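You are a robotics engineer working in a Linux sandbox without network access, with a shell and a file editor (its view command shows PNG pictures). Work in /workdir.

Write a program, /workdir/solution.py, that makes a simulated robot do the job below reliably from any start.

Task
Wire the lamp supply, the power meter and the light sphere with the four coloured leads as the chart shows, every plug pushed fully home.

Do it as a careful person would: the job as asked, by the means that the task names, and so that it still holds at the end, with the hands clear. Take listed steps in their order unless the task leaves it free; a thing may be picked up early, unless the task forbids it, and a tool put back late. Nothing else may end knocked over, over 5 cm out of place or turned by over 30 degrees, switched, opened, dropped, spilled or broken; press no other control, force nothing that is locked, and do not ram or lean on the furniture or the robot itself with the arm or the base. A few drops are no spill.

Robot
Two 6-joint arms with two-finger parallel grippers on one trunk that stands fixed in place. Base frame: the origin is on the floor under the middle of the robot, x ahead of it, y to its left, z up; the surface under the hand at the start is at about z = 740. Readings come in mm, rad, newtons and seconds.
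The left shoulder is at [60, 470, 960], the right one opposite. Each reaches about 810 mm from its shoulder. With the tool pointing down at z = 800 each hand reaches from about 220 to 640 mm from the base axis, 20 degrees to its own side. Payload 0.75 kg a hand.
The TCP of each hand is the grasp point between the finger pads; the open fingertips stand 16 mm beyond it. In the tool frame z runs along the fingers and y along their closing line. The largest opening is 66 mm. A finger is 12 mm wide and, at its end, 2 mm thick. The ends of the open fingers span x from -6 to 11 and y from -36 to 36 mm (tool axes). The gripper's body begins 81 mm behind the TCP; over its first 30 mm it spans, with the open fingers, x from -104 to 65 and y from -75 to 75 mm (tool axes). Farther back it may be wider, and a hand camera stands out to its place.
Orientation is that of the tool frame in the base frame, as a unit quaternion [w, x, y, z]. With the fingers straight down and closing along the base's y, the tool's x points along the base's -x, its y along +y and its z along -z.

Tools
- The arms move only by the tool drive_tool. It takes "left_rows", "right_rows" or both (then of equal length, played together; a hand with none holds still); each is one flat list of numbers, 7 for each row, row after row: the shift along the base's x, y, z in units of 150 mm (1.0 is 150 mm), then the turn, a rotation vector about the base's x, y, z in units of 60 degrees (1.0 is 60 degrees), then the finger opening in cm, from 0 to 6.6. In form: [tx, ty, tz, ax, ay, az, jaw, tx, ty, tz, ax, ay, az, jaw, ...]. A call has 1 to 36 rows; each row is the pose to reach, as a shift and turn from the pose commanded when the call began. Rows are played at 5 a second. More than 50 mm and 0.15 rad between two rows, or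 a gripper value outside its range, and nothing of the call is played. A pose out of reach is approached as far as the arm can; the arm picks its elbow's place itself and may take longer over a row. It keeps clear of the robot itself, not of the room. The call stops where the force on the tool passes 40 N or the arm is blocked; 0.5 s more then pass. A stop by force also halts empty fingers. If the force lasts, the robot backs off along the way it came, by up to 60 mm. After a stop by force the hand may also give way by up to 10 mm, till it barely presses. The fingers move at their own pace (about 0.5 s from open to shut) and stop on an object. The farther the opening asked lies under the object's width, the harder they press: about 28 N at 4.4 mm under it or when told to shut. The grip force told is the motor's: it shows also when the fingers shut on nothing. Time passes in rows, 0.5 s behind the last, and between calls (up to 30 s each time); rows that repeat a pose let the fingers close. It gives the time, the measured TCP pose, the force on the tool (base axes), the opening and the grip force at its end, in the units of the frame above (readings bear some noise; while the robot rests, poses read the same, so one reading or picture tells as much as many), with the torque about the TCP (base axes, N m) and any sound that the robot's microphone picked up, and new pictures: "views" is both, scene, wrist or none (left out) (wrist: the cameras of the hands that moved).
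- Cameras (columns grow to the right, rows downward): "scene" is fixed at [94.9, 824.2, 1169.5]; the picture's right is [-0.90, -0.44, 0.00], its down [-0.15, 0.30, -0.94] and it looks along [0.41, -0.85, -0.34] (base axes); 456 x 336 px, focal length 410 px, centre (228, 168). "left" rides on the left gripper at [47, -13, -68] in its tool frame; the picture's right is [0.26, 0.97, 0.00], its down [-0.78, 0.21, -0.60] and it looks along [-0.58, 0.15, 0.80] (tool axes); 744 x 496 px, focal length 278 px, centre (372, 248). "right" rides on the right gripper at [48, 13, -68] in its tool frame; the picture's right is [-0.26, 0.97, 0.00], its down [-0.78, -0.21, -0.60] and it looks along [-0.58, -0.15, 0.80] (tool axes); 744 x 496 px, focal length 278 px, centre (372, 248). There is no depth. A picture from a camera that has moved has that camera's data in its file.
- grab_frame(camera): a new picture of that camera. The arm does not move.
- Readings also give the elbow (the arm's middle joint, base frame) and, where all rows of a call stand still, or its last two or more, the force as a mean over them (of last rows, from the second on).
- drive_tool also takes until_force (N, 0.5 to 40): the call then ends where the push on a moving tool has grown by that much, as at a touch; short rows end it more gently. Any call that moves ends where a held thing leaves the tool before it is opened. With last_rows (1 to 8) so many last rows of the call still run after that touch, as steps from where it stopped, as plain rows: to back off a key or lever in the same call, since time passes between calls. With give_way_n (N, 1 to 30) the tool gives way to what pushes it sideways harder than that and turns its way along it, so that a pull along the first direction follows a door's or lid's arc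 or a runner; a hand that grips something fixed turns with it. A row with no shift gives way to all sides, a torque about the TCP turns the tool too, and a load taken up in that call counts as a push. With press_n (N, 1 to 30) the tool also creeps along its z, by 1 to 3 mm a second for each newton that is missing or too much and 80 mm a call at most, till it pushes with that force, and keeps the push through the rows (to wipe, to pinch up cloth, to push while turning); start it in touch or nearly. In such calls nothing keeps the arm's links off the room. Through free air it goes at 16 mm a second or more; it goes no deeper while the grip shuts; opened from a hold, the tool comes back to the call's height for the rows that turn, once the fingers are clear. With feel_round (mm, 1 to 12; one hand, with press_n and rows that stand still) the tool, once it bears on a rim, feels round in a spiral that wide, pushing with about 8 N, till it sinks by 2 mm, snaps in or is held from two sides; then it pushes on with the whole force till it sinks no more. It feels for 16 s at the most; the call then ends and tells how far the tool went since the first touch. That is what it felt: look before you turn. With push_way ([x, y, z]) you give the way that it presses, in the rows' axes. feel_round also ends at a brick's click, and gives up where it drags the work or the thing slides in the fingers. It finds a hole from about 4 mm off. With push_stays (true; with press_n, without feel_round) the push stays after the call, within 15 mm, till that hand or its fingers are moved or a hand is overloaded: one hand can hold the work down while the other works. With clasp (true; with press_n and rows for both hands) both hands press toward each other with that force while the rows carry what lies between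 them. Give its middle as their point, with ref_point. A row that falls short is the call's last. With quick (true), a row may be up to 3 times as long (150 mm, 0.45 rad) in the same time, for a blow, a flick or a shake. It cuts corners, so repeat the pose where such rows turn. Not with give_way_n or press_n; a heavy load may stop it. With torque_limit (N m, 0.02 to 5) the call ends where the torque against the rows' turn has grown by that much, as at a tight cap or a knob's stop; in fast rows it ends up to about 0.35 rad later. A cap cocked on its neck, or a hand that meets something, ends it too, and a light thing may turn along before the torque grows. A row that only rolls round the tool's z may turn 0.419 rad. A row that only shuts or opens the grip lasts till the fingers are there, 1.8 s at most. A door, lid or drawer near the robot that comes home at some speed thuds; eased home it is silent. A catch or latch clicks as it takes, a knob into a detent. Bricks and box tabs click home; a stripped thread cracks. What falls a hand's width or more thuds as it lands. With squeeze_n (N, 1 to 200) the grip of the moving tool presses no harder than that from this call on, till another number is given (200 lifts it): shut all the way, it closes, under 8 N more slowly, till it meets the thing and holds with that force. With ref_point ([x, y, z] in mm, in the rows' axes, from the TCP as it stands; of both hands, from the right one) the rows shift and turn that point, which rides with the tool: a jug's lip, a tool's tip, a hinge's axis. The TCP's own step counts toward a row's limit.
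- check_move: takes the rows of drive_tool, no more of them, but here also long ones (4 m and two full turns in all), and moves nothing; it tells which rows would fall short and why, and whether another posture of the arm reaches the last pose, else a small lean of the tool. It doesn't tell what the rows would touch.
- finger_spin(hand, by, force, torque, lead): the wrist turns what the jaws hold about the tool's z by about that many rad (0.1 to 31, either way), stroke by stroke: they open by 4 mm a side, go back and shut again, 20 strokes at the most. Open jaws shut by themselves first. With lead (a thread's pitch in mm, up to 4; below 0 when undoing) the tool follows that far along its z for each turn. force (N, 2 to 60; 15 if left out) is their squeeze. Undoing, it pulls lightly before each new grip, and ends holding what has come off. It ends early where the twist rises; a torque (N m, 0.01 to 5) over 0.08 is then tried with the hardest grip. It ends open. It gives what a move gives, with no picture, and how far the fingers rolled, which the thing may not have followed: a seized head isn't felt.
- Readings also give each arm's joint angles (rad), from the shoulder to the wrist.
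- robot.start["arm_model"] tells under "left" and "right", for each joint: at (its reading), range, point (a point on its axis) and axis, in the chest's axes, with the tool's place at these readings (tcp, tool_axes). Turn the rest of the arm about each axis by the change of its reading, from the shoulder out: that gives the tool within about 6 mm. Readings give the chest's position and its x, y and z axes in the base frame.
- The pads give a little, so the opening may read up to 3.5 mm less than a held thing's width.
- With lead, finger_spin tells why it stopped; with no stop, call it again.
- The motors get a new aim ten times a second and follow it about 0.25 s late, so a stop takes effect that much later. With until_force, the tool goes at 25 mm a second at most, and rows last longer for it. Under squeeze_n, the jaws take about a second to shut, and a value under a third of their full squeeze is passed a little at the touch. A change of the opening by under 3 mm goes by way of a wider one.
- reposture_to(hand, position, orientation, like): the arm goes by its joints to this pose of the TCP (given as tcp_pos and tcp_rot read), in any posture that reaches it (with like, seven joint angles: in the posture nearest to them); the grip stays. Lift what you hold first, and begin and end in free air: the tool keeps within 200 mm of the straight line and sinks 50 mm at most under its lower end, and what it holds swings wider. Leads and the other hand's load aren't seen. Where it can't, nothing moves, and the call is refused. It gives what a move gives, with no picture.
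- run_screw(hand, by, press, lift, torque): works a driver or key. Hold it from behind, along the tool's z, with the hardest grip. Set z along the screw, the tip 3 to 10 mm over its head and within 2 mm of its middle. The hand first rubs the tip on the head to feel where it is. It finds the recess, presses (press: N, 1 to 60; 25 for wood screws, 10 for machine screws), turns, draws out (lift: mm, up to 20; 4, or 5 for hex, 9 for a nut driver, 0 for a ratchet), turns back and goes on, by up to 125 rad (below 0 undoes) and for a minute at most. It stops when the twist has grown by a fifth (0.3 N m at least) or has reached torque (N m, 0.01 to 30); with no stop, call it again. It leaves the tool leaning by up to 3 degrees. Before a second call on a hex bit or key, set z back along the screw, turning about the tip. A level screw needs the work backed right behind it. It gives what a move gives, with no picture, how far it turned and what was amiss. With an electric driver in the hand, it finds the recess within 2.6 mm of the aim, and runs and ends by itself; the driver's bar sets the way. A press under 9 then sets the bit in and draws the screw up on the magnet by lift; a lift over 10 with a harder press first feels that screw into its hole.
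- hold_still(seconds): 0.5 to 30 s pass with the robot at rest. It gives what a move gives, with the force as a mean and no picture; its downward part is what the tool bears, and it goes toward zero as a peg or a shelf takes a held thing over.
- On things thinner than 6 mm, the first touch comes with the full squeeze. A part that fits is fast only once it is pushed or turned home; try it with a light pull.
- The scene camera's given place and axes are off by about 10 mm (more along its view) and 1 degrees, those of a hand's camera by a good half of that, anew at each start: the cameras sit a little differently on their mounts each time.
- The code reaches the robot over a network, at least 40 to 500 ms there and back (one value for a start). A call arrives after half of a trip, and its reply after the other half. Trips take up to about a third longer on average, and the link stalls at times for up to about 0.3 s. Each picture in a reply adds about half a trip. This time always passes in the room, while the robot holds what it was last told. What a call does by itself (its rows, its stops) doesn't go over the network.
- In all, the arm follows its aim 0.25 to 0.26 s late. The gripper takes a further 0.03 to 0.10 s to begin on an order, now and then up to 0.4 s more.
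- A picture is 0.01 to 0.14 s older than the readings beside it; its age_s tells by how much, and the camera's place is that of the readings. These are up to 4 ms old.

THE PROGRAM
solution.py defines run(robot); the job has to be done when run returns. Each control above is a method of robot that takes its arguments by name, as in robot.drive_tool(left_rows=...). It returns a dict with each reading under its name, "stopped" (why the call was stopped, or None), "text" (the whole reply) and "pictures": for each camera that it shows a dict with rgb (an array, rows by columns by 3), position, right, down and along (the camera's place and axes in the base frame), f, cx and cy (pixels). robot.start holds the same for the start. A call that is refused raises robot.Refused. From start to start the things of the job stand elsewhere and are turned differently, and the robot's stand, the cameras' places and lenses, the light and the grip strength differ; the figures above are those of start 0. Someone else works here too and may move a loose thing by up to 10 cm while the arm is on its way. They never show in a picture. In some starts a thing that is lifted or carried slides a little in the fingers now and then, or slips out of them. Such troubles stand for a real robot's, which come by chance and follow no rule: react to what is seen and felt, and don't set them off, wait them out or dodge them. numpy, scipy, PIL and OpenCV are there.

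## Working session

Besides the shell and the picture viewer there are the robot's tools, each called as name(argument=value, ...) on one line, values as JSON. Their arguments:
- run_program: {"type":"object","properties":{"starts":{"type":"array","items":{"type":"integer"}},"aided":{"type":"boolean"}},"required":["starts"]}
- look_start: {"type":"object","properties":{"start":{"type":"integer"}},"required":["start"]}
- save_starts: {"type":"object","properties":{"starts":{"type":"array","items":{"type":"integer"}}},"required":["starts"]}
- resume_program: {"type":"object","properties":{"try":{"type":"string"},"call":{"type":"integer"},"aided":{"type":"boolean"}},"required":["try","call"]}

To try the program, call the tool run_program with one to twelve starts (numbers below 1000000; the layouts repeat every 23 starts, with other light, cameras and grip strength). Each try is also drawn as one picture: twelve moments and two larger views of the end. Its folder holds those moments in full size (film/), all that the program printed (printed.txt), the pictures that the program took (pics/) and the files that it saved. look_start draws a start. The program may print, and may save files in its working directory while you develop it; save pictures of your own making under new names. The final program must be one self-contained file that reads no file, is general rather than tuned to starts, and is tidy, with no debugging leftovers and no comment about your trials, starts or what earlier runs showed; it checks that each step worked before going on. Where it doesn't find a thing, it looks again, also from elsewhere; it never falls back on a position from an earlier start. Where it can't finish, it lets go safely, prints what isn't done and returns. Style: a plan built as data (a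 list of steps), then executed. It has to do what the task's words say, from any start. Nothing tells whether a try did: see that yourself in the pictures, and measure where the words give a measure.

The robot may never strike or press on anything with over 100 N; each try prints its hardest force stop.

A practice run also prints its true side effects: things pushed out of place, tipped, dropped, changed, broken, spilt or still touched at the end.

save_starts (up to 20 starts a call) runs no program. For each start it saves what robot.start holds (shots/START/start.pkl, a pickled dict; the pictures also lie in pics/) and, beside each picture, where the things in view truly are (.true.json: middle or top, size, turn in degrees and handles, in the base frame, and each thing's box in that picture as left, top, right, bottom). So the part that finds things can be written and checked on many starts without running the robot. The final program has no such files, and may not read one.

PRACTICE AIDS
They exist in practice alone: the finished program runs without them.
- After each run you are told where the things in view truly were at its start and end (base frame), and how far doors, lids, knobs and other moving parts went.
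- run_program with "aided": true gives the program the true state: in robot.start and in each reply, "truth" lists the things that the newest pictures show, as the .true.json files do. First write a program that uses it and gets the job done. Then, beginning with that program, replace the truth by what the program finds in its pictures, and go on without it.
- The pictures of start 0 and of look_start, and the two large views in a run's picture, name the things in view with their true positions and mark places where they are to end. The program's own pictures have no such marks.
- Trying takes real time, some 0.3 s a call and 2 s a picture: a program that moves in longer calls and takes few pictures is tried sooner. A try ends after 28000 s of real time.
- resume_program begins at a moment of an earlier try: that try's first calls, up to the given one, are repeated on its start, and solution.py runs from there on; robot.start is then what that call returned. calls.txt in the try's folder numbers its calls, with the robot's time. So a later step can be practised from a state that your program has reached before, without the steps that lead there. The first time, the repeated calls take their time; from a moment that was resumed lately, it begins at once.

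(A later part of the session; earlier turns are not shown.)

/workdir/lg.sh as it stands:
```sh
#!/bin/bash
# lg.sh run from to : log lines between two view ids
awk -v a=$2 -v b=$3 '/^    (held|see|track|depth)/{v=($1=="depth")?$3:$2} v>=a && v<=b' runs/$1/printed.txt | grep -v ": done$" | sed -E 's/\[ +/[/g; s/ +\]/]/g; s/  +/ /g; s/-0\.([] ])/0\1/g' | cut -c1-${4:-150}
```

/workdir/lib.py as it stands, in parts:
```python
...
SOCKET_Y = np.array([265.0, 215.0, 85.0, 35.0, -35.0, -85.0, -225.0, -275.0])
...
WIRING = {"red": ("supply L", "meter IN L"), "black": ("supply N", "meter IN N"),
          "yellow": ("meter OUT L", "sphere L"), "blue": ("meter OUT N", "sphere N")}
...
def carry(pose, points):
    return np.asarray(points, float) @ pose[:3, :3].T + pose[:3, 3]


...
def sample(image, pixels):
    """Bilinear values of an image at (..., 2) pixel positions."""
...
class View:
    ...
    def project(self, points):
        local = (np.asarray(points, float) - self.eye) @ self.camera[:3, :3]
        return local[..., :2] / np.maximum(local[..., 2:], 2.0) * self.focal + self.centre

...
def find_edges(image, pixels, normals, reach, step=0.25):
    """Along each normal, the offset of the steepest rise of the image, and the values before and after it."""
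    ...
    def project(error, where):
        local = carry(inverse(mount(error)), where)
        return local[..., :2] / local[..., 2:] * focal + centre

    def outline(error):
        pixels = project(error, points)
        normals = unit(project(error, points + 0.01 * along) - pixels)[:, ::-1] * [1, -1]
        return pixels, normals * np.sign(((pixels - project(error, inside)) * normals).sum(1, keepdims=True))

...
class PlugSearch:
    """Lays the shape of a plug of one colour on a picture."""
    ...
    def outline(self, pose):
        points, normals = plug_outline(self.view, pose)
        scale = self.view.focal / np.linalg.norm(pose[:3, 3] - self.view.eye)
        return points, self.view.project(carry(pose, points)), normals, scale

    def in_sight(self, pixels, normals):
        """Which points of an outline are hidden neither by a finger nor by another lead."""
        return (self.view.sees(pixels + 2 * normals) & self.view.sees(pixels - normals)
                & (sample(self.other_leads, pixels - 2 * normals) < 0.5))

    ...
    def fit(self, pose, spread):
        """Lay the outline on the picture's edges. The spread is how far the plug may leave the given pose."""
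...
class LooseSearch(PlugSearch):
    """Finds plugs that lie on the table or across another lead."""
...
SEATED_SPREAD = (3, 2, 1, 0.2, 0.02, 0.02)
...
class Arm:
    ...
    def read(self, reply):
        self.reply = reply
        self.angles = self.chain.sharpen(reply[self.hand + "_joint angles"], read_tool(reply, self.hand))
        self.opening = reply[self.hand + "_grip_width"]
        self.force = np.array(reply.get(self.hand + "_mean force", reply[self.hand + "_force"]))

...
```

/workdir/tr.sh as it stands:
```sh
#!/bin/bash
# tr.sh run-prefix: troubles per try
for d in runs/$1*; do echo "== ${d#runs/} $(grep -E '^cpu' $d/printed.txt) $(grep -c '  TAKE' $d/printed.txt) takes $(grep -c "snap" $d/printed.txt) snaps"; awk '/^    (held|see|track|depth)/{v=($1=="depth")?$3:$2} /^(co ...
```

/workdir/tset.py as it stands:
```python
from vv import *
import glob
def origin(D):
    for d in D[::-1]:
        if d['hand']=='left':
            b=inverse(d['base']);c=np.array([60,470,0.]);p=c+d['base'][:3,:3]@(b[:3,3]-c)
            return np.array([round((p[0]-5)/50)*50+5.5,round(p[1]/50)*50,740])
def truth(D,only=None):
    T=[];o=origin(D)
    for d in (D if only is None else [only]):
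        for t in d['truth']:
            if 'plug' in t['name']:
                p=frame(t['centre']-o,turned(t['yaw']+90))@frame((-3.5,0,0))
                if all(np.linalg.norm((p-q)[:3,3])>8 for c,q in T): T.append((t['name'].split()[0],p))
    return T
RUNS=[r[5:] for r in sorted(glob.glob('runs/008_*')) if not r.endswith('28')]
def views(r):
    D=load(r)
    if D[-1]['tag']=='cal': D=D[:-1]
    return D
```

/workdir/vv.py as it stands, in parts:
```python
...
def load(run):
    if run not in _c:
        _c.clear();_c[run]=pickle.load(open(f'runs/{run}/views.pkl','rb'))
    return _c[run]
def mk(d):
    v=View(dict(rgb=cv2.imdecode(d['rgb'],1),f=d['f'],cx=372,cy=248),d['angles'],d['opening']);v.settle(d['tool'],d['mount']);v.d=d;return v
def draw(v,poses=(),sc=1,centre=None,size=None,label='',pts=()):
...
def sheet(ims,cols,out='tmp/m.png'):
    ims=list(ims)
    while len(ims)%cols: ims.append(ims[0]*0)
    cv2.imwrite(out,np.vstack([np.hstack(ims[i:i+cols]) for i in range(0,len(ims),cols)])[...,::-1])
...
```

run_program(starts=[69,72,73,74,76,79,81,82,84,86,88,90], aided=true)

```text
start 69: the program ran to its end; ended at 565 s after 289 calls; force stops 0; side effects: none; picture: runs/011_start69/film.png
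truly, at the start (base frame, mm): red lead middle [308.0, 88.0, 743.0]; red plug middle [412.0, 149.0, 746.0], turned -92.0 degrees; red plug middle [406.0, 19.0, 746.0], turned -92.0 degrees; black lead middle [406.0, 343.0, 743.0]; black plug middle [524.0, 363.0, 746.0], turned -113.0 degrees; black plug middle [473.0, 244.0, 746.0], turned -113.0 degrees; yellow lead middle [264.0, -194.0, 743.0]; yellow plug middle [356.0, -115.0, 747.0], turned -81.0 degrees; yellow plug middle [370.0, -246.0, 746.0], turned -82.0 degrees; blue lead middle [342.0, -139.0, 743.0]; blue plug middle [427.0, -54.0, 746.0], turned -78.0 degrees; blue plug middle [454.0, -182.0, 746.0], turned -78.0 degrees
truly, at the end (base frame, mm): red lead middle [399.0, 169.0, 768.0]; red plug middle [493.0, 265.0, 785.0], turned -90.0 degrees; red plug middle [493.0, 85.0, 785.0], turned -90.0 degrees; black lead middle [412.0, 154.0, 777.0]; black plug middle [492.0, 215.0, 785.0], turned -91.0 degrees; black plug middle [492.0, 35.0, 785.0], turned -91.0 degrees; yellow lead middle [401.0, -130.0, 769.0]; yellow plug middle [492.0, -35.0, 785.0], turned -90.0 degrees; yellow plug middle [492.0, -225.0, 785.0], turned -90.0 degrees; blue lead middle [400.0, -180.0, 770.0]; blue plug middle [492.0, -85.0, 785.0], turned -90.0 degrees; blue plug middle [492.0, -275.0, 785.0], turned -90.0 degrees

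start 72: the program ran to its end; ended at 444 s after 297 calls; force stops 0; side effects: none; picture: runs/011_start72/film.png
truly, at the start (base frame, mm): red lead middle [309.0, 56.0, 744.0]; red plug middle [413.0, 117.0, 746.0], turned -93.0 degrees; red plug middle [407.0, -13.0, 747.0], turned -92.0 degrees; black lead middle [342.0, 267.0, 743.0]; black plug middle [408.0, 368.0, 746.0], turned -66.0 degrees; black plug middle [461.0, 249.0, 746.0], turned -66.0 degrees; yellow lead middle [351.0, -269.0, 743.0]; yellow plug middle [458.0, -215.0, 746.0], turned -96.0 degrees; yellow plug middle [445.0, -344.0, 746.0], turned -96.0 degrees; blue lead middle [373.0, -37.0, 743.0]; blue plug middle [459.0, 45.0, 746.0], turned -79.0 degrees; blue plug middle [484.0, -82.0, 746.0], turned -79.0 degrees
truly, at the end (base frame, mm): red lead middle [401.0, 219.0, 766.0]; red plug middle [492.0, 315.0, 785.0], turned -90.0 degrees; red plug middle [492.0, 135.0, 785.0], turned -90.0 degrees; black lead middle [401.0, 184.0, 769.0]; black plug middle [492.0, 265.0, 785.0], turned -90.0 degrees; black plug middle [492.0, 85.0, 785.0], turned -90.0 degrees; yellow lead middle [402.0, -88.0, 768.0]; yellow plug middle [492.0, 15.0, 785.0], turned -90.0 degrees; yellow plug middle [492.0, -175.0, 785.0], turned -90.0 degrees; blue lead middle [404.0, -118.0, 767.0]; blue plug middle [492.0, -35.0, 785.0], turned -90.0 degrees; blue plug middle [492.0, -225.0, 785.0], turned -90.0 degrees

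start 73: the program ran to its end; ended at 601 s after 338 calls; force stops 0; side effects: none; picture: runs/011_start73/film.png
truly, at the start (base frame, mm): red lead middle [329.0, 63.0, 744.0]; red plug middle [433.0, 123.0, 746.0], turned -93.0 degrees; red plug middle [427.0, -7.0, 746.0], turned -92.0 degrees; black lead middle [345.0, 138.0, 743.0]; black plug middle [459.0, 176.0, 746.0], turned -105.0 degrees; black plug middle [426.0, 50.0, 746.0], turned -104.0 degrees; yellow lead middle [317.0, -338.0, 743.0]; yellow plug middle [401.0, -253.0, 746.0], turned -77.0 degrees; yellow plug middle [430.0, -379.0, 746.0], turned -77.0 degrees; blue lead middle [354.0, -125.0, 743.0]; blue plug middle [461.0, -72.0, 746.0], turned -96.0 degrees; blue plug middle [447.0, -201.0, 746.0], turned -96.0 degrees
truly, at the end (base frame, mm): red lead middle [401.0, 125.0, 771.0]; red plug middle [493.0, 215.0, 785.0], turned -90.0 degrees; red plug middle [492.0, 35.0, 785.0], turned -90.0 degrees; black lead middle [400.0, 77.0, 769.0]; black plug middle [492.0, 165.0, 785.0], turned -90.0 degrees; black plug middle [492.0, -15.0, 785.0], turned -91.0 degrees; yellow lead middle [402.0, -190.0, 770.0]; yellow plug middle [492.0, -85.0, 785.0], turned -89.0 degrees; yellow plug middle [492.0, -275.0, 785.0], turned -90.0 degrees; blue lead middle [403.0, -219.0, 768.0]; blue plug middle [492.0, -135.0, 785.0], turned -90.0 degrees; blue plug middle [492.0, -325.0, 785.0], turned -90.0 degrees

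start 74: the program ran to its end; ended at 485 s after 287 calls; force stops 0; side effects: none; picture: runs/011_start74/film.png
truly, at the start (base frame, mm): red lead middle [306.0, 118.0, 743.0]; red plug middle [418.0, 161.0, 746.0], turned -102.0 degrees; red plug middle [391.0, 34.0, 746.0], turned -102.0 degrees; black lead middle [305.0, 316.0, 743.0]; black plug middle [423.0, 338.0, 746.0], turned -112.0 degrees; black plug middle [374.0, 218.0, 746.0], turned -112.0 degrees; yellow lead middle [290.0, -231.0, 744.0]; yellow plug middle [409.0, -230.0, 746.0], turned -123.0 degrees; yellow plug middle [339.0, -340.0, 746.0], turned -123.0 degrees; blue lead middle [282.0, -149.0, 744.0]; blue plug middle [342.0, -45.0, 746.0], turned -62.0 degrees; blue plug middle [403.0, -159.0, 747.0], turned -65.0 degrees
truly, at the end (base frame, mm): red lead middle [351.0, 163.0, 767.0]; red plug middle [443.0, 265.0, 785.0], turned -90.0 degrees; red plug middle [442.0, 85.0, 785.0], turned -90.0 degrees; black lead middle [350.0, 132.0, 768.0]; black plug middle [442.0, 215.0, 785.0], turned -90.0 degrees; black plug middle [442.0, 35.0, 785.0], turned -90.0 degrees; yellow lead middle [381.0, -145.0, 796.0]; yellow plug middle [442.0, -35.0, 785.0], turned -90.0 degrees; yellow plug middle [442.0, -225.0, 785.0], turned -91.0 degrees; blue lead middle [381.0, -177.0, 781.0]; blue plug middle [442.0, -85.0, 785.0], turned -90.0 degrees; blue plug middle [442.0, -275.0, 785.0], turned 89.0 degrees

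start 76: the program ran to its end; ended at 464 s after 318 calls; force stops 0; side effects: none; picture: runs/011_start76/film.png
truly, at the start (base frame, mm): red lead middle [383.0, 136.0, 745.0]; red plug middle [479.0, 194.0, 746.0], turned -92.0 degrees; red plug middle [475.0, 64.0, 746.0], turned -92.0 degrees; black lead middle [240.0, 221.0, 741.0]; black plug middle [342.0, 285.0, 746.0], turned -91.0 degrees; black plug middle [339.0, 155.0, 746.0], turned -91.0 degrees; yellow lead middle [345.0, -284.0, 743.0]; yellow plug middle [431.0, -200.0, 746.0], turned -78.0 degrees; yellow plug middle [457.0, -328.0, 746.0], turned -78.0 degrees; blue lead middle [325.0, 48.0, 743.0]; blue plug middle [425.0, 114.0, 746.0], turned -89.0 degrees; blue plug middle [427.0, -16.0, 746.0], turned -89.0 degrees
truly, at the end (base frame, mm): red lead middle [405.0, 226.0, 771.0]; red plug middle [492.0, 315.0, 785.0], turned -90.0 degrees; red plug middle [492.0, 135.0, 785.0], turned -90.0 degrees; black lead middle [398.0, 175.0, 772.0]; black plug middle [492.0, 265.0, 785.0], turned -90.0 degrees; black plug middle [492.0, 85.0, 785.0], turned -90.0 degrees; yellow lead middle [404.0, -92.0, 771.0]; yellow plug middle [492.0, 15.0, 785.0], turned -89.0 degrees; yellow plug middle [492.0, -175.0, 785.0], turned -90.0 degrees; blue lead middle [402.0, -118.0, 771.0]; blue plug middle [492.0, -35.0, 785.0], turned -90.0 degrees; blue plug middle [492.0, -225.0, 785.0], turned -90.0 degrees

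start 79: the program ran to its end; ended at 488 s after 285 calls; force stops 0; side effects: none; picture: runs/011_start79/film.png
truly, at the start (base frame, mm): red lead middle [293.0, 100.0, 743.0]; red plug middle [400.0, 154.0, 746.0], turned -96.0 degrees; red plug middle [387.0, 25.0, 746.0], turned -96.0 degrees; black lead middle [293.0, 250.0, 743.0]; black plug middle [367.0, 344.0, 746.0], turned -71.0 degrees; black plug middle [409.0, 221.0, 746.0], turned -71.0 degrees; yellow lead middle [357.0, -205.0, 743.0]; yellow plug middle [439.0, -116.0, 746.0], turned -76.0 degrees; yellow plug middle [471.0, -243.0, 746.0], turned -76.0 degrees; blue lead middle [325.0, -71.0, 744.0]; blue plug middle [440.0, -35.0, 746.0], turned -106.0 degrees; blue plug middle [401.0, -170.0, 747.0], turned -112.0 degrees
truly, at the end (base frame, mm): red lead middle [399.0, 173.0, 768.0]; red plug middle [492.0, 265.0, 785.0], turned -89.0 degrees; red plug middle [492.0, 85.0, 785.0], turned -90.0 degrees; black lead middle [447.0, 170.0, 785.0]; black plug middle [492.0, 215.0, 785.0], turned -91.0 degrees; black plug middle [492.0, 36.0, 785.0], turned -92.0 degrees; yellow lead middle [402.0, -139.0, 766.0]; yellow plug middle [492.0, -35.0, 785.0], turned -90.0 degrees; yellow plug middle [492.0, -225.0, 785.0], turned -90.0 degrees; blue lead middle [412.0, -155.0, 774.0]; blue plug middle [492.0, -85.0, 785.0], turned -91.0 degrees; blue plug middle [492.0, -275.0, 785.0], turned -91.0 degrees

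start 81: the program ran to its end; ended at 413 s after 303 calls; force stops 0; side effects: none; picture: runs/011_start81/film.png
truly, at the start (base frame, mm): red lead middle [259.0, 80.0, 743.0]; red plug middle [345.0, 164.0, 746.0], turned -78.0 degrees; red plug middle [371.0, 37.0, 746.0], turned -78.0 degrees; black lead middle [256.0, 311.0, 743.0]; black plug middle [359.0, 372.0, 746.0], turned -93.0 degrees; black plug middle [354.0, 242.0, 746.0], turned -93.0 degrees; yellow lead middle [294.0, -136.0, 743.0]; yellow plug middle [410.0, -107.0, 746.0], turned -108.0 degrees; yellow plug middle [369.0, -230.0, 746.0], turned -110.0 degrees; blue lead middle [286.0, -145.0, 744.0]; blue plug middle [349.0, -52.0, 746.0], turned -72.0 degrees; blue plug middle [414.0, -178.0, 746.0], turned -77.0 degrees
truly, at the end (base frame, mm): red lead middle [349.0, 175.0, 768.0]; red plug middle [443.0, 265.0, 785.0], turned -90.0 degrees; red plug middle [442.0, 85.0, 785.0], turned -90.0 degrees; black lead middle [348.0, 125.0, 770.0]; black plug middle [442.0, 215.0, 785.0], turned -90.0 degrees; black plug middle [442.0, 35.0, 785.0], turned -90.0 degrees; yellow lead middle [354.0, -140.0, 761.0]; yellow plug middle [442.0, -35.0, 785.0], turned -90.0 degrees; yellow plug middle [442.0, -225.0, 785.0], turned -90.0 degrees; blue lead middle [358.0, -159.0, 770.0]; blue plug middle [442.0, -85.0, 785.0], turned -91.0 degrees; blue plug middle [442.0, -275.0, 785.0], turned -91.0 degrees

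start 82: the program ran to its end; ended at 489 s after 328 calls; force stops 0; side effects: none; picture: runs/011_start82/film.png
truly, at the start (base frame, mm): red lead middle [314.0, 62.0, 742.0]; red plug middle [420.0, 120.0, 746.0], turned -94.0 degrees; red plug middle [410.0, -10.0, 747.0], turned -94.0 degrees; black lead middle [319.0, 304.0, 742.0]; black plug middle [414.0, 378.0, 746.0], turned -85.0 degrees; black plug middle [425.0, 248.0, 746.0], turned -85.0 degrees; yellow lead middle [396.0, -291.0, 743.0]; yellow plug middle [465.0, -194.0, 746.0], turned -68.0 degrees; yellow plug middle [513.0, -314.0, 746.0], turned -68.0 degrees; blue lead middle [412.0, 30.0, 743.0]; blue plug middle [510.0, 99.0, 746.0], turned -87.0 degrees; blue plug middle [516.0, -31.0, 746.0], turned -87.0 degrees
truly, at the end (base frame, mm): red lead middle [450.0, 222.0, 764.0]; red plug middle [543.0, 315.0, 785.0], turned -90.0 degrees; red plug middle [542.0, 135.0, 785.0], turned -90.0 degrees; black lead middle [450.0, 177.0, 764.0]; black plug middle [542.0, 265.0, 785.0], turned -90.0 degrees; black plug middle [542.0, 85.0, 785.0], turned -90.0 degrees; yellow lead middle [456.0, -91.0, 771.0]; yellow plug middle [541.0, 15.0, 785.0], turned -90.0 degrees; yellow plug middle [542.0, -175.0, 785.0], turned -90.0 degrees; blue lead middle [451.0, -129.0, 771.0]; blue plug middle [542.0, -35.0, 785.0], turned -90.0 degrees; blue plug middle [542.0, -225.0, 785.0], turned -90.0 degrees

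start 84: the program ran to its end; ended at 422 s after 297 calls; force stops 0; side effects: none; picture: runs/011_start84/film.png
truly, at the start (base frame, mm): red lead middle [267.0, -5.0, 743.0]; red plug middle [360.0, 71.0, 746.0], turned -84.0 degrees; red plug middle [375.0, -59.0, 747.0], turned -85.0 degrees; black lead middle [245.0, 264.0, 741.0]; black plug middle [357.0, 309.0, 746.0], turned -101.0 degrees; black plug middle [332.0, 181.0, 746.0], turned -101.0 degrees; yellow lead middle [270.0, -309.0, 742.0]; yellow plug middle [349.0, -219.0, 746.0], turned -74.0 degrees; yellow plug middle [384.0, -344.0, 746.0], turned -74.0 degrees; blue lead middle [351.0, -47.0, 743.0]; blue plug middle [463.0, -3.0, 746.0], turned -101.0 degrees; blue plug middle [438.0, -131.0, 746.0], turned -101.0 degrees
truly, at the end (base frame, mm): red lead middle [399.0, 175.0, 768.0]; red plug middle [493.0, 265.0, 785.0], turned -90.0 degrees; red plug middle [492.0, 85.0, 785.0], turned -90.0 degrees; black lead middle [399.0, 125.0, 770.0]; black plug middle [492.0, 215.0, 785.0], turned -90.0 degrees; black plug middle [492.0, 35.0, 785.0], turned -90.0 degrees; yellow lead middle [403.0, -144.0, 771.0]; yellow plug middle [492.0, -35.0, 785.0], turned -89.0 degrees; yellow plug middle [492.0, -225.0, 785.0], turned -90.0 degrees; blue lead middle [402.0, -169.0, 767.0]; blue plug middle [492.0, -85.0, 785.0], turned -90.0 degrees

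start 86: the program ran to its end; ended at 625 s after 375 calls; force stops 0; side effects: none; picture: runs/011_start86/film.png
truly, at the start (base frame, mm): red lead middle [323.0, 18.0, 743.0]; red plug middle [447.0, 45.0, 746.0], turned -116.0 degrees; red plug middle [390.0, -72.0, 746.0], turned -116.0 degrees; black lead middle [274.0, 151.0, 743.0]; black plug middle [382.0, 204.0, 746.0], turned -97.0 degrees; black plug middle [366.0, 75.0, 746.0], turned -97.0 degrees; yellow lead middle [305.0, -246.0, 744.0]; yellow plug middle [412.0, -193.0, 746.0], turned -97.0 degrees; yellow plug middle [398.0, -322.0, 746.0], turned -96.0 degrees; blue lead middle [318.0, -168.0, 743.0]; blue plug middle [429.0, -122.0, 746.0], turned -100.0 degrees; blue plug middle [405.0, -250.0, 746.0], turned -100.0 degrees
truly, at the end (base frame, mm): red lead middle [401.0, 60.0, 769.0]; red plug middle [493.0, 165.0, 785.0], turned -90.0 degrees; red plug middle [492.0, -15.0, 785.0], turned -90.0 degrees; black lead middle [399.0, 30.0, 769.0]; black plug middle [492.0, 115.0, 785.0], turned -90.0 degrees; black plug middle [492.0, -65.0, 785.0], turned -90.0 degrees; yellow lead middle [452.0, -277.0, 783.0]; yellow plug middle [492.0, -137.0, 785.0], turned -86.0 degrees; yellow plug middle [492.0, -326.0, 785.0], turned -89.0 degrees; blue lead middle [424.0, -277.0, 769.0]; blue plug middle [492.0, -185.0, 785.0], turned -90.0 degrees; blue plug middle [492.0, -374.0, 785.0], turned -93.0 degrees

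start 88: the program ran to its end; ended at 454 s after 310 calls; force stops 0; side effects: none; picture: runs/011_start88/film.png
truly, at the start (base frame, mm): red lead middle [394.0, -91.0, 743.0]; red plug middle [476.0, -3.0, 746.0], turned -76.0 degrees; red plug middle [508.0, -129.0, 746.0], turned -76.0 degrees; black lead middle [390.0, 205.0, 743.0]; black plug middle [477.0, 289.0, 746.0], turned -79.0 degrees; black plug middle [502.0, 161.0, 746.0], turned -79.0 degrees; yellow lead middle [321.0, -275.0, 742.0]; yellow plug middle [440.0, -268.0, 746.0], turned -120.0 degrees; yellow plug middle [375.0, -381.0, 746.0], turned -120.0 degrees; blue lead middle [315.0, -22.0, 743.0]; blue plug middle [420.0, 35.0, 746.0], turned -94.0 degrees; blue plug middle [411.0, -95.0, 747.0], turned -94.0 degrees
truly, at the end (base frame, mm): red lead middle [450.0, 125.0, 765.0]; red plug middle [542.0, 215.0, 785.0], turned -90.0 degrees; red plug middle [542.0, 35.0, 785.0], turned -90.0 degrees; black lead middle [449.0, 75.0, 767.0]; black plug middle [542.0, 165.0, 785.0], turned -90.0 degrees; black plug middle [542.0, -15.0, 785.0], turned -90.0 degrees; yellow lead middle [450.0, -182.0, 769.0]; yellow plug middle [542.0, -86.0, 785.0], turned -87.0 degrees; yellow plug middle [542.0, -275.0, 785.0], turned -90.0 degrees; blue lead middle [504.0, -186.0, 784.0]; blue plug middle [542.0, -135.0, 785.0], turned -91.0 degrees; blue plug middle [542.0, -324.0, 785.0], turned -92.0 degrees

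start 90: the program ran to its end; ended at 623 s after 331 calls; force stops 1, the hardest at 43 N; side effects: none; picture: runs/011_start90/film.png
truly, at the start (base frame, mm): red lead middle [345.0, 16.0, 743.0]; red plug middle [450.0, 73.0, 746.0], turned -94.0 degrees; red plug middle [440.0, -56.0, 746.0], turned -94.0 degrees; black lead middle [308.0, 213.0, 743.0]; black plug middle [413.0, 271.0, 746.0], turned -94.0 degrees; black plug middle [404.0, 141.0, 746.0], turned -94.0 degrees; yellow lead middle [233.0, -163.0, 740.0]; yellow plug middle [340.0, -109.0, 746.0], turned -96.0 degrees; yellow plug middle [326.0, -239.0, 746.0], turned -96.0 degrees; blue lead middle [265.0, 42.0, 742.0]; blue plug middle [368.0, 103.0, 746.0], turned -92.0 degrees; blue plug middle [364.0, -27.0, 747.0], turned -93.0 degrees
truly, at the end (base frame, mm): red lead middle [398.0, 172.0, 773.0]; red plug middle [493.0, 265.0, 785.0], turned -90.0 degrees; red plug middle [492.0, 85.0, 785.0], turned -89.0 degrees; black lead middle [399.0, 115.0, 771.0]; black plug middle [491.0, 215.0, 785.0], turned -90.0 degrees; black plug middle [491.0, 35.0, 785.0], turned -90.0 degrees; yellow lead middle [400.0, -130.0, 771.0]; yellow plug middle [492.0, -35.0, 785.0], turned -90.0 degrees; yellow plug middle [492.0, -225.0, 785.0], turned -90.0 degrees; blue lead middle [401.0, -179.0, 768.0]; blue plug middle [492.0, -85.0, 785.0], turned -90.0 degrees
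```

```bash
cd /workdir && sed -i 's/|PUSH_HOME|/|PUSH_HOME|DRAW|/; s/(stopped|reach|thud)/(stopped|reach|thud|pop)/' tr.sh && ./tr.sh 011; grep -c "All eight" runs/011*/printed.txt | tr '\n' ' '; for d in runs/011*; do echo "${d#runs/} $(grep -m1 GRIP $d/printed.txt) : $(grep '^    depth' $d/printed.txt | awk '{a[$2]=a[$2] " " $4} END{for(k=0;k<8;k++) printf "|%s ", substr(a[k],1,25)}')"; done; grep -h upper runs/011*/printed.txt | tr -s ' '
```

```text
== 011_start69 cpu 27 calls 289 views 122 8 takes 8 snaps
== 011_start72 cpu 24 calls 297 views 125 8 takes 8 snaps
== 011_start73 cpu 29 calls 338 views 136 9 takes 8 snaps
  v56 connect meter IN N: another lead hangs over the black plug
  v56   DRAW_OUT 3
  v62   DRAWN (-175,99,7.0 y14 u-0 r0)
== 011_start74 cpu 25 calls 287 views 121 8 takes 8 snaps
== 011_start76 cpu 29 calls 318 views 126 9 takes 8 snaps
  v65 connect sphere L: another lead hangs over the yellow plug
  v65   DRAW_OUT 6
  v68   DRAWN (-142,-242,7.0 y-9 u-0 r0)
== 011_start79 cpu 23 calls 285 views 120 8 takes 8 snaps
== 011_start81 cpu 26 calls 303 views 129 8 takes 8 snaps
== 011_start82 cpu 30 calls 328 views 131 9 takes 8 snaps
  v80 connect meter OUT N: another lead hangs over the blue plug
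  v80   DRAW_OUT 5
  v83   DRAWN (-68,-98,7.0 y6 u-0 r0)
== 011_start84 cpu 24 calls 297 views 125 8 takes 8 snaps
== 011_start86 cpu 35 calls 375 views 153 10 takes 8 snaps
  v42 connect meter OUT N: another lead hangs over the blue plug
  v42   DRAW_OUT 5
  v45   DRAWN (-171,-8,7.0 y-9 u-0 r0)
  v67 connect sphere N: the right hand cannot reach [ -94. -224.   83.]
== 011_start88 cpu 26 calls 310 views 128 9 takes 8 snaps
  v93 connect meter OUT L: the yellow plug sits badly in the fingers
== 011_start90 cpu 32 calls 331 views 134 10 takes 8 snaps
  v52 connect sphere N: the blue plug is not where it was
  v60 connect sphere N: the blue plug is not properly in the fingers
  v60       !call 145 stopped in row 7 (right hand): the force on the tool passed its limit at 43 N (t 
  v60 letting go: the right hand met something on its way
  v60       !call 149  {'right hand out of reach, approached as f': "row 1 (row 1: the arm can't take that pose from
runs/011_start69/printed.txt:1 runs/011_start72/printed.txt:1 runs/011_start73/printed.txt:1 runs/011_start74/printed.txt:1 runs/011_start76/printed.txt:1 runs/011_start79/printed.txt:1 runs/011_start81/printed.txt:1 runs/011_start82/printed.txt:1 runs/011_start84/printed.txt:1 runs/011_start86/printed.txt:1 runs/011_start88/printed.txt:1 runs/011_start90/printed.txt:1 011_start69     GRIP 11.9 31.1 : | 17.9 17.9 | 18.6 16.7 | 17.6 17.9 | 17.9 17.4 | 17.3 17.8 | 17.7 18.0 | 17.3 16.7 | 18.0 17.8 
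011_start72     GRIP 12.2 20.3 : | 17.0 17.5 | 17.1 17.4 | 17.2 17.6 | 18.5 16.8 | 16.5 16.9 | 16.7 17.2 | 16.3 16.3 | 17.0 17.2 
011_start73     GRIP 12.2 22.0 : | 17.4 17.5 | 17.8 17.4 | 18.3 17.8 | 17.2 17.5 | 17.1 16.9 | 17.4 17.6 | 16.2 16.8 | 17.6 17.3 
011_start74     GRIP 12.1 26.6 : | 17.1 17.6 | 17.4 18.0 | 19.0 18.0 | 16.9 17.5 | 16.8 17.4 | 17.5 17.7 | 17.1 17.3 | 17.7 17.6 
011_start76     GRIP 11.8 33.2 : | 17.4 17.6 | 17.8 17.5 | 17.3 17.9 | 17.4 17.1 | 16.5 17.5 | 17.7 17.9 | 17.1 17.7 | 17.9 18.0 
011_start79     GRIP 12.2 21.4 : | 17.0 17.3 | 19.3 17.1 | 17.4 17.6 | 17.6 16.7 | 16.7 16.5 | 17.6 17.6 | 16.4 16.8 | 17.2 17.6 
011_start81     GRIP 11.8 33.3 : | 17.6 17.8 | 18.2 17.7 | 17.3 17.4 | 16.6 16.5 | 17.6 17.0 | 18.2 17.4 | 16.6 16.6 | 18.1 17.8 
011_start82     GRIP 12.0 25.1 : | 17.7 17.7 | 17.4 18.0 | 16.7 16.8 | 17.3 16.6 | 16.5 16.4 | 17.3 19.1 | 16.1 16.5 | 16.9 17.9 
011_start84     GRIP 11.8 33.5 : | 17.4 17.5 | 17.3 17.1 | 17.9 17.9 | 16.6 18.0 | 16.8 16.8 | 17.4 17.7 | 16.8 16.2 | 18.1 17.4 
011_start86     GRIP 12.0 24.3 : | 17.6 18.1 | 17.7 16.9 | 17.1 17.8 | 17.0 17.1 | 16.4 15.9 | 17.4 18.4 | 17.5 16.4 | 18.0 17.6 
011_start88     GRIP 11.9 30.9 : | 17.7 17.6 | 17.6 16.9 | 18.6 17.7 | 17.8 16.9 | 17.7 16.8 | 18.0 17.9 | 16.1 16.6 | 17.6 17.1 
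011_start90     GRIP 11.8 31.7 : | 17.7 18.1 | 17.4 16.4 | 17.7 17.8 | 17.5 17.0 | 17.6 17.4 | 17.8 17.8 | 17.1 16.3 | 18.2 17.6 
 upper 12 ('yellow', 'blue') [-222.5 -132. 0. ] yellow
 upper 12 ('red', 'blue') [-182.9 -54. 0. ] red
 upper 12 ('red', 'black') [-218.2 146.3 0. ] red
 upper 12 ('yellow', 'blue') [-120. -188.7 0. ] blue
 upper 12 ('red', 'black') [-178.9 108.4 0. ] red
 upper 13 ('red', 'blue') [-180.3 51.4 0. ] red
 upper 12 ('yellow', 'blue') [-158.1 -148.7 0. ] blue
 upper 12 ('yellow', 'blue') [-215. -106.7 0. ] None
 upper 13 ('yellow', 'blue') [-215. -106.7 0. ] None
 upper 12 ('red', 'blue') [-174.4 -57. 0. ] red
 upper 12 ('red', 'blue') [-202.4 -61.5 0. ] red
 upper 12 ('red', 'black') [-187.1 181.5 0. ] red
 upper 13 ('yellow', 'blue') [-228.3 -102.5 0. ] yellow
 upper 12 ('red', 'blue') [-215.5 -35.9 0. ] blue
 upper 12 ('red', 'blue') [-187.7 -26.1 0. ] blue
```

```bash
cd /workdir && cat > t8.py <<'E'
from tset import *
for r in sorted(glob.glob(f'runs/{sys.argv[1]}*')):
    D=load(r[5:]);o=origin(D);H={k:[] for k in range(8)};first={}
    for i,d in enumerate(D):
        if 'socket' in d: first.setdefault(d['socket'],i)
        for t in d['truth'] or []:
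            if 'plug' in t['name'] and abs(t['centre'][2]-785)<3:
                k=np.abs(t['centre'][1]-o[1]-SOCKET_Y).argmin();x=t['centre'][0]-o[0]+13.5
                if k in first and (not H[k] or H[k][-1][1]!=x): H[k].append((i,x))
    print(r[9:],' | '.join(f'{k}: '+' '.join(f'v{i}:{x:.0f}' for i,x in h[:6]) for k,h in H.items() if any(x<0 for i,x in h)))
E
python3 t8.py 011; python3 vv.py 011_start74 3 0.68 118 011_start79 114 011_start86 150 151 011_start88 125 011_start90 127
```

```text
start69 1: v101:0 v107:-98 v107:0 v108:-98 v108:0 | 5: v24:0 v55:-119 v55:0 v56:-119 v56:0 | 6: v35:0 v40:-59 v41:0 v41:-59 v42:0
start72 
start73 5: v90:0 v121:-61 v122:0 v122:-61 v123:0
start74 1: v99:0 v105:-40 v105:0 v106:-40 v106:0 | 5: v24:0 v43:-76 v44:0 v44:-76 v45:0
start76 
start79 1: v98:0 v103:-111 v103:0 v104:-111 v104:0 | 6: v36:0 v41:-108 v44:0
start81 0: v105:1 v110:-99 v111:1 v111:-99 v112:1 | 6: v25:0 v44:-37 v45:0 v45:-37 v46:0
start82 4: v52:0 v85:-1
start84 
start86 4: v38:0 v53:-168 v54:0 | 6: v24:0 v73:-82 v74:0 v74:-82 v75:0
start88 
start90 1: v25:0 v61:-1 | 3: v51:0 v61:-1 | 5: v88:0 v105:-170 v105:0 v106:-170 v106:0
```

View /workdir/tmp/m.png

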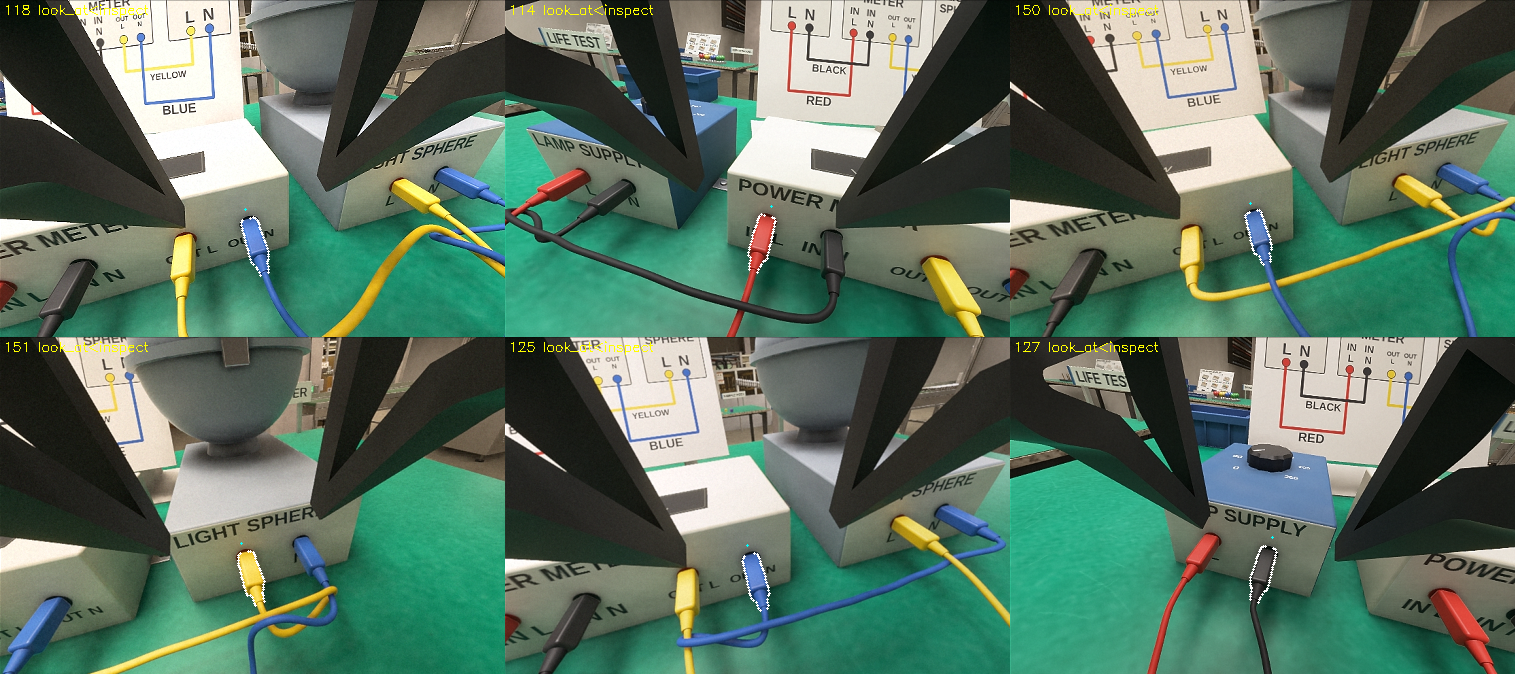

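```bash
cd /workdir && cat > lifts.py <<'E'
from tset import *
# lifts.py run:socket ... : last take view before the grip and the after-lift view
import re
ims=[]
for a in sys.argv[1:]:
    r,k=a.split(':');D=load(r);v=None
    L=open(f'runs/{r}/printed.txt').read().split('\n')
    for i,l in enumerate(L):
        if l.startswith(f'  ENTER {k} '):
            v=int([x for x in L[:i] if x.startswith('    track')][-1].split()[1])
            for j in (v,v+1):
                w=mk(D[j]);ims.append(draw(w,[],0.8,w.project(carry(w.tool,[12,0,12])),(300,300),f'{a} v{j}'))
sheet(ims,6 if len(ims)>8 else 4)
E
grep -h ORDER runs/011_start{74,79,86,88,90}/printed.txt | cut -c1-34; python3 lifts.py 011_start74:4 011_start74:7 011_start79:0 011_start86:7 011_start88:4 011_start90:7; ./lg.sh 011_start90 52 62 140
```

```text
ORDER [5, 4, 7, 6, 2, 3, 1, 0] [ 0
ORDER [5, 6, 7, 4, 2, 3, 1, 0] [ 0
ORDER [6, 4, 5, 7, 2, 3, 1, 0] [ 1
ORDER [7, 5, 0, 3, 1, 2, 4, 6] [-1
ORDER [1, 0, 3, 7, 5, 2, 4, 6] [-1
 see 52 hover yellow(-167,-110,6.4 y-4 u1 r3) blue(-103,56,7.6 y24 u-1 r-0)
 track 52 False
connect sphere N: the blue plug is not where it was
 see 53 look_ red(-94,2,6.3 y-52 u-0 r8) yellow(-169,-109,6.8 y-6 u0 r2) blue(-102,56,6.8 y25 u-0 r3)
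 see 54 look_ red(-94,2,6.6 y-53 u-0 r-2) blue(-137,104,6.4 y2 u-0 r3)(-101,57,6.6 y26 u0 r7)
 TAKE 7 blue (-101,57,6.6 y26 u0 r7) right tilt 35 roll 0 yaw 0.0 cost 1.3 call 131
 see 55 hover red(-95,3,7.3 y-53 u0 r0) blue(-100,58,6.9 y24 u0 r3)(-137,105,7.5 y3 u-0 r-0)
 down err [3.5 1.5 0.2] tips 13.7 F [-1.2 -4.2 3.2]
 track 56 (-100,58,6.7 y25 u0 r5)
 down err [2.4 2.6 1.8] tips 2.5 F [-3.3 -7. 4.6]
 track 57 (-100,57,7.0 y25 u0 r6)
 over 58 [0. 17.7 0.]
 over 59 [0. 22.4 0.]
 GRIP 11.8 31.7
 ENTER 7 right [0.2 0.] call 143
 held 60 NONE
connect sphere N: the blue plug is not properly in the fingers
 LAY (-105,-125,6.5 y0 u-0 r0) call 144
 !call 145 stopped in row 7 (right hand): the force on the tool passed its limit at 43 N (t 
letting go: the right hand met something on its way
 LAY (-100,57,6.7 y25 u-0 r0) call 146
 !call 149 {'right hand out of reach, approached as f': "row 1 (row 1: the arm can't take that pose from this posture; short by 0.0 mm and 0
 see 61 look_ red(-96,-4,6.6 y-52 u-0 r-1) blue(-137,104,6.4 y1 u-0 r1)
 see 62 look_ red(-97,-3,6.5 y-53 u-0 r-2) blue(-85,32,6.4 y25 u-1 r1)(-137,105,6.4 y3 u-0 r5)
 TAKE 7 blue (-85,32,6.4 y25 u-1 r1) right tilt 35 roll 0 yaw 0.0 cost 1.3 call 156
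```

View /workdir/tmp/m.png

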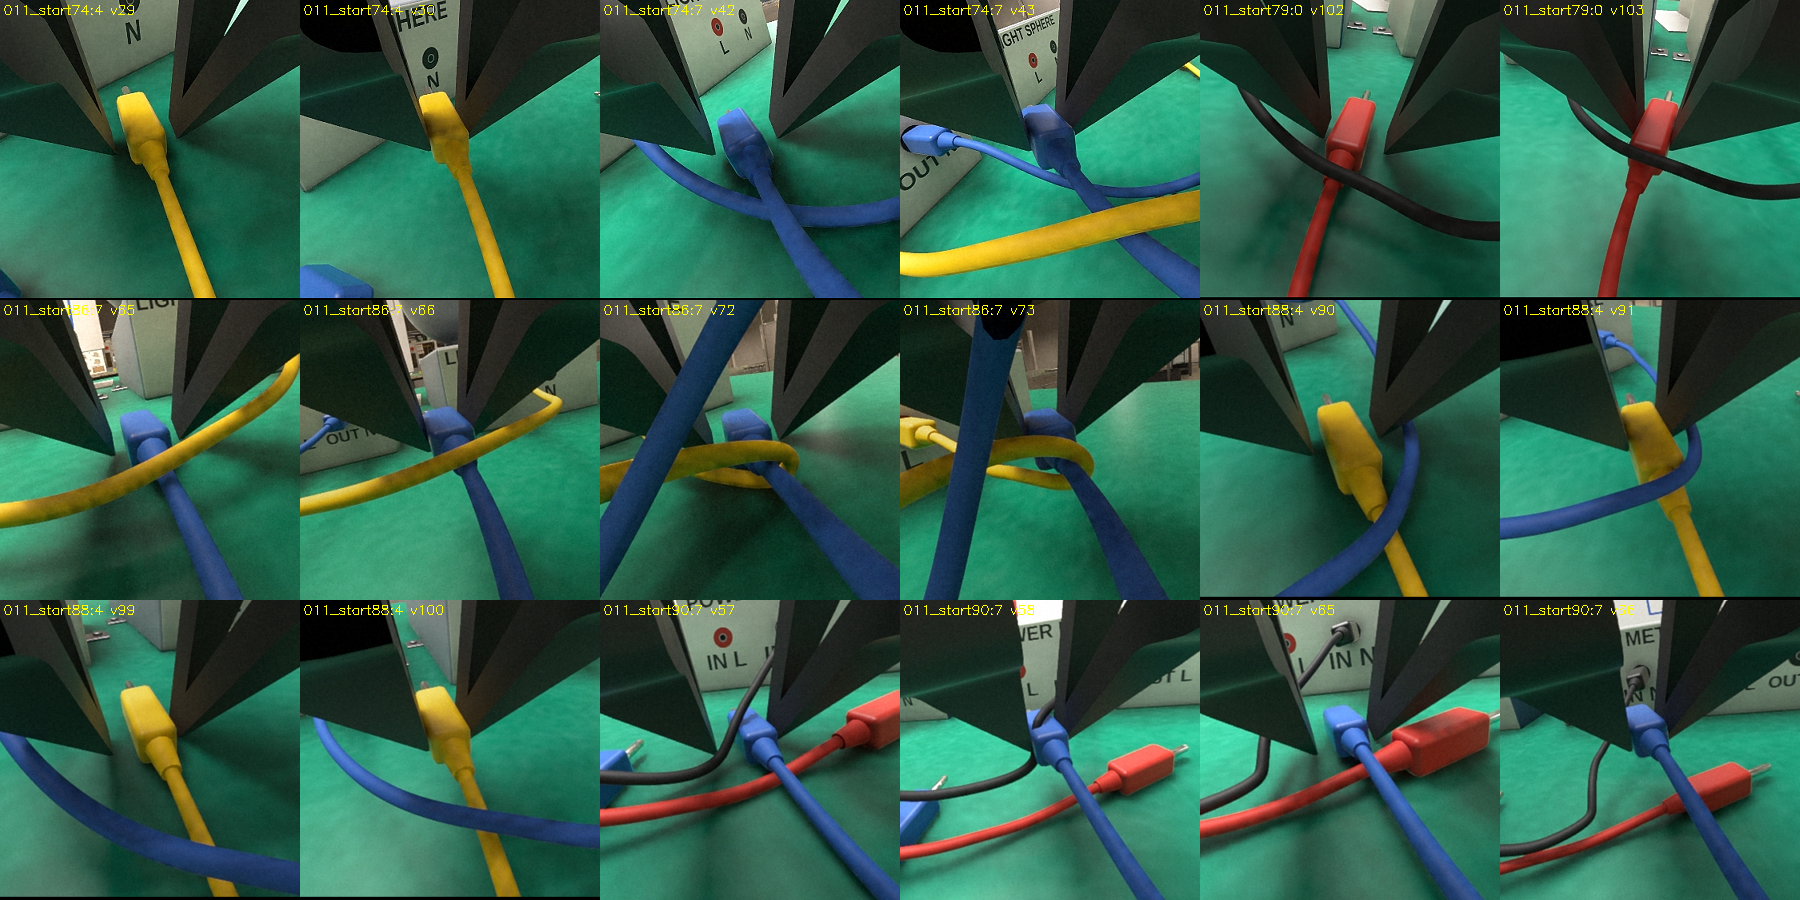

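```bash
cd /workdir && cat > t9.py <<'E'
from tset import *
def cover(v,colour,plug):
    s=LooseSearch(v,colour,v.clear)
    xs=np.arange(-60,15.)
    px=v.project(carry(plug,[(x,0,np.interp(x,(-60,-26,-16),(-3,0,3))) for x in xs]))
    own=sample(s.mask,px);oth=sample(s.other_leads*v.clear,px)
    f=np.convolve(oth*(1-own),np.ones(3)/3,'same')
    return f.max(),xs[f.argmax()]
R=[];B={c:[] for c in WIRING}
for r in [r[5:] for r in sorted(glob.glob('runs/01[01]_*'))]:
    D=load(r);L=open(f'runs/{r}/printed.txt').read().split('\n');o=origin(D)
    for l in L:
        if l.startswith('  TAKE'): c=l.split()[2];first=True
        if l.startswith('    track') and 'False' not in l:
            i=int(l.split()[1])
            if D[i]['tag'].startswith('take') and first:
                first=False;v=mk(D[i]);f,x=cover(v,c,D[i]['plugs'][0])
                R.append((f,draw(v,[],0.7,v.project(carry(D[i]['plugs'][0],[-25,0,0])),(170,200),f'{r[9:]}:{i} {c[:3]} {f:.2f} {x:.0f}')))
    for d in D:
        if 'socket' in d and d['plugs'] and not d['tag'].startswith('release'):
            v=mk(d);s=PlugSearch(v,d['colour'],v.clear);p=s.fit(d['plugs'][0],SEATED_SPREAD)
            pts,px,n,_=s.outline(p);off,b,a=find_edges(s.contrast,px,n,3);g=s.in_sight(px,n)&(a-b>10)
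            B[d['colour']].append([np.median(off[g&m]) if (g&m).any() else np.nan for m in (abs(pts[:,0])<13,pts[:,0]>14.5,(pts[:,0]<-14)&(pts[:,0]>-16.5),pts[:,0]<-17)])
np.set_printoptions(precision=2)
for c in B: print(c,np.nanmean(B[c],0),np.nanstd(B[c],0))
R.sort(key=lambda e:-e[0]);print(len(R),np.array([e[0] for e in R][:50]));sheet([e[1] for e in R[:40]],10)
E
python3 t9.py
```

```text
red [-0.51 -0.32 -1.67 -0.46] [0.07 0.1  0.81 0.12]
black [-0.68 -0.11 -0.36 -0.21] [0.21 0.29 0.29 0.1 ]
yellow [-0.35 -0.41 -1.49 -0.37] [0.12 0.1  0.84 0.14]
blue [-0.54 -0.37 -1.84 -0.55] [0.09 0.11 0.8  0.13]
186 [1.   1.   1.   1.   1.   1.   1.   1.   1.   1.   1.   1.   1.   1.   1.   1.   1.   1.   1.   1.   1.   1.   1.   1.   1.   1.   1.   1.   0.94 0.93 0.73 0.71 0.43 0.36 0.29 0.19 0.17 0.08 0.01
 0.01 0.01 0.   0.   0.   0.   0.   0.   0.   0.   0.  ]
```

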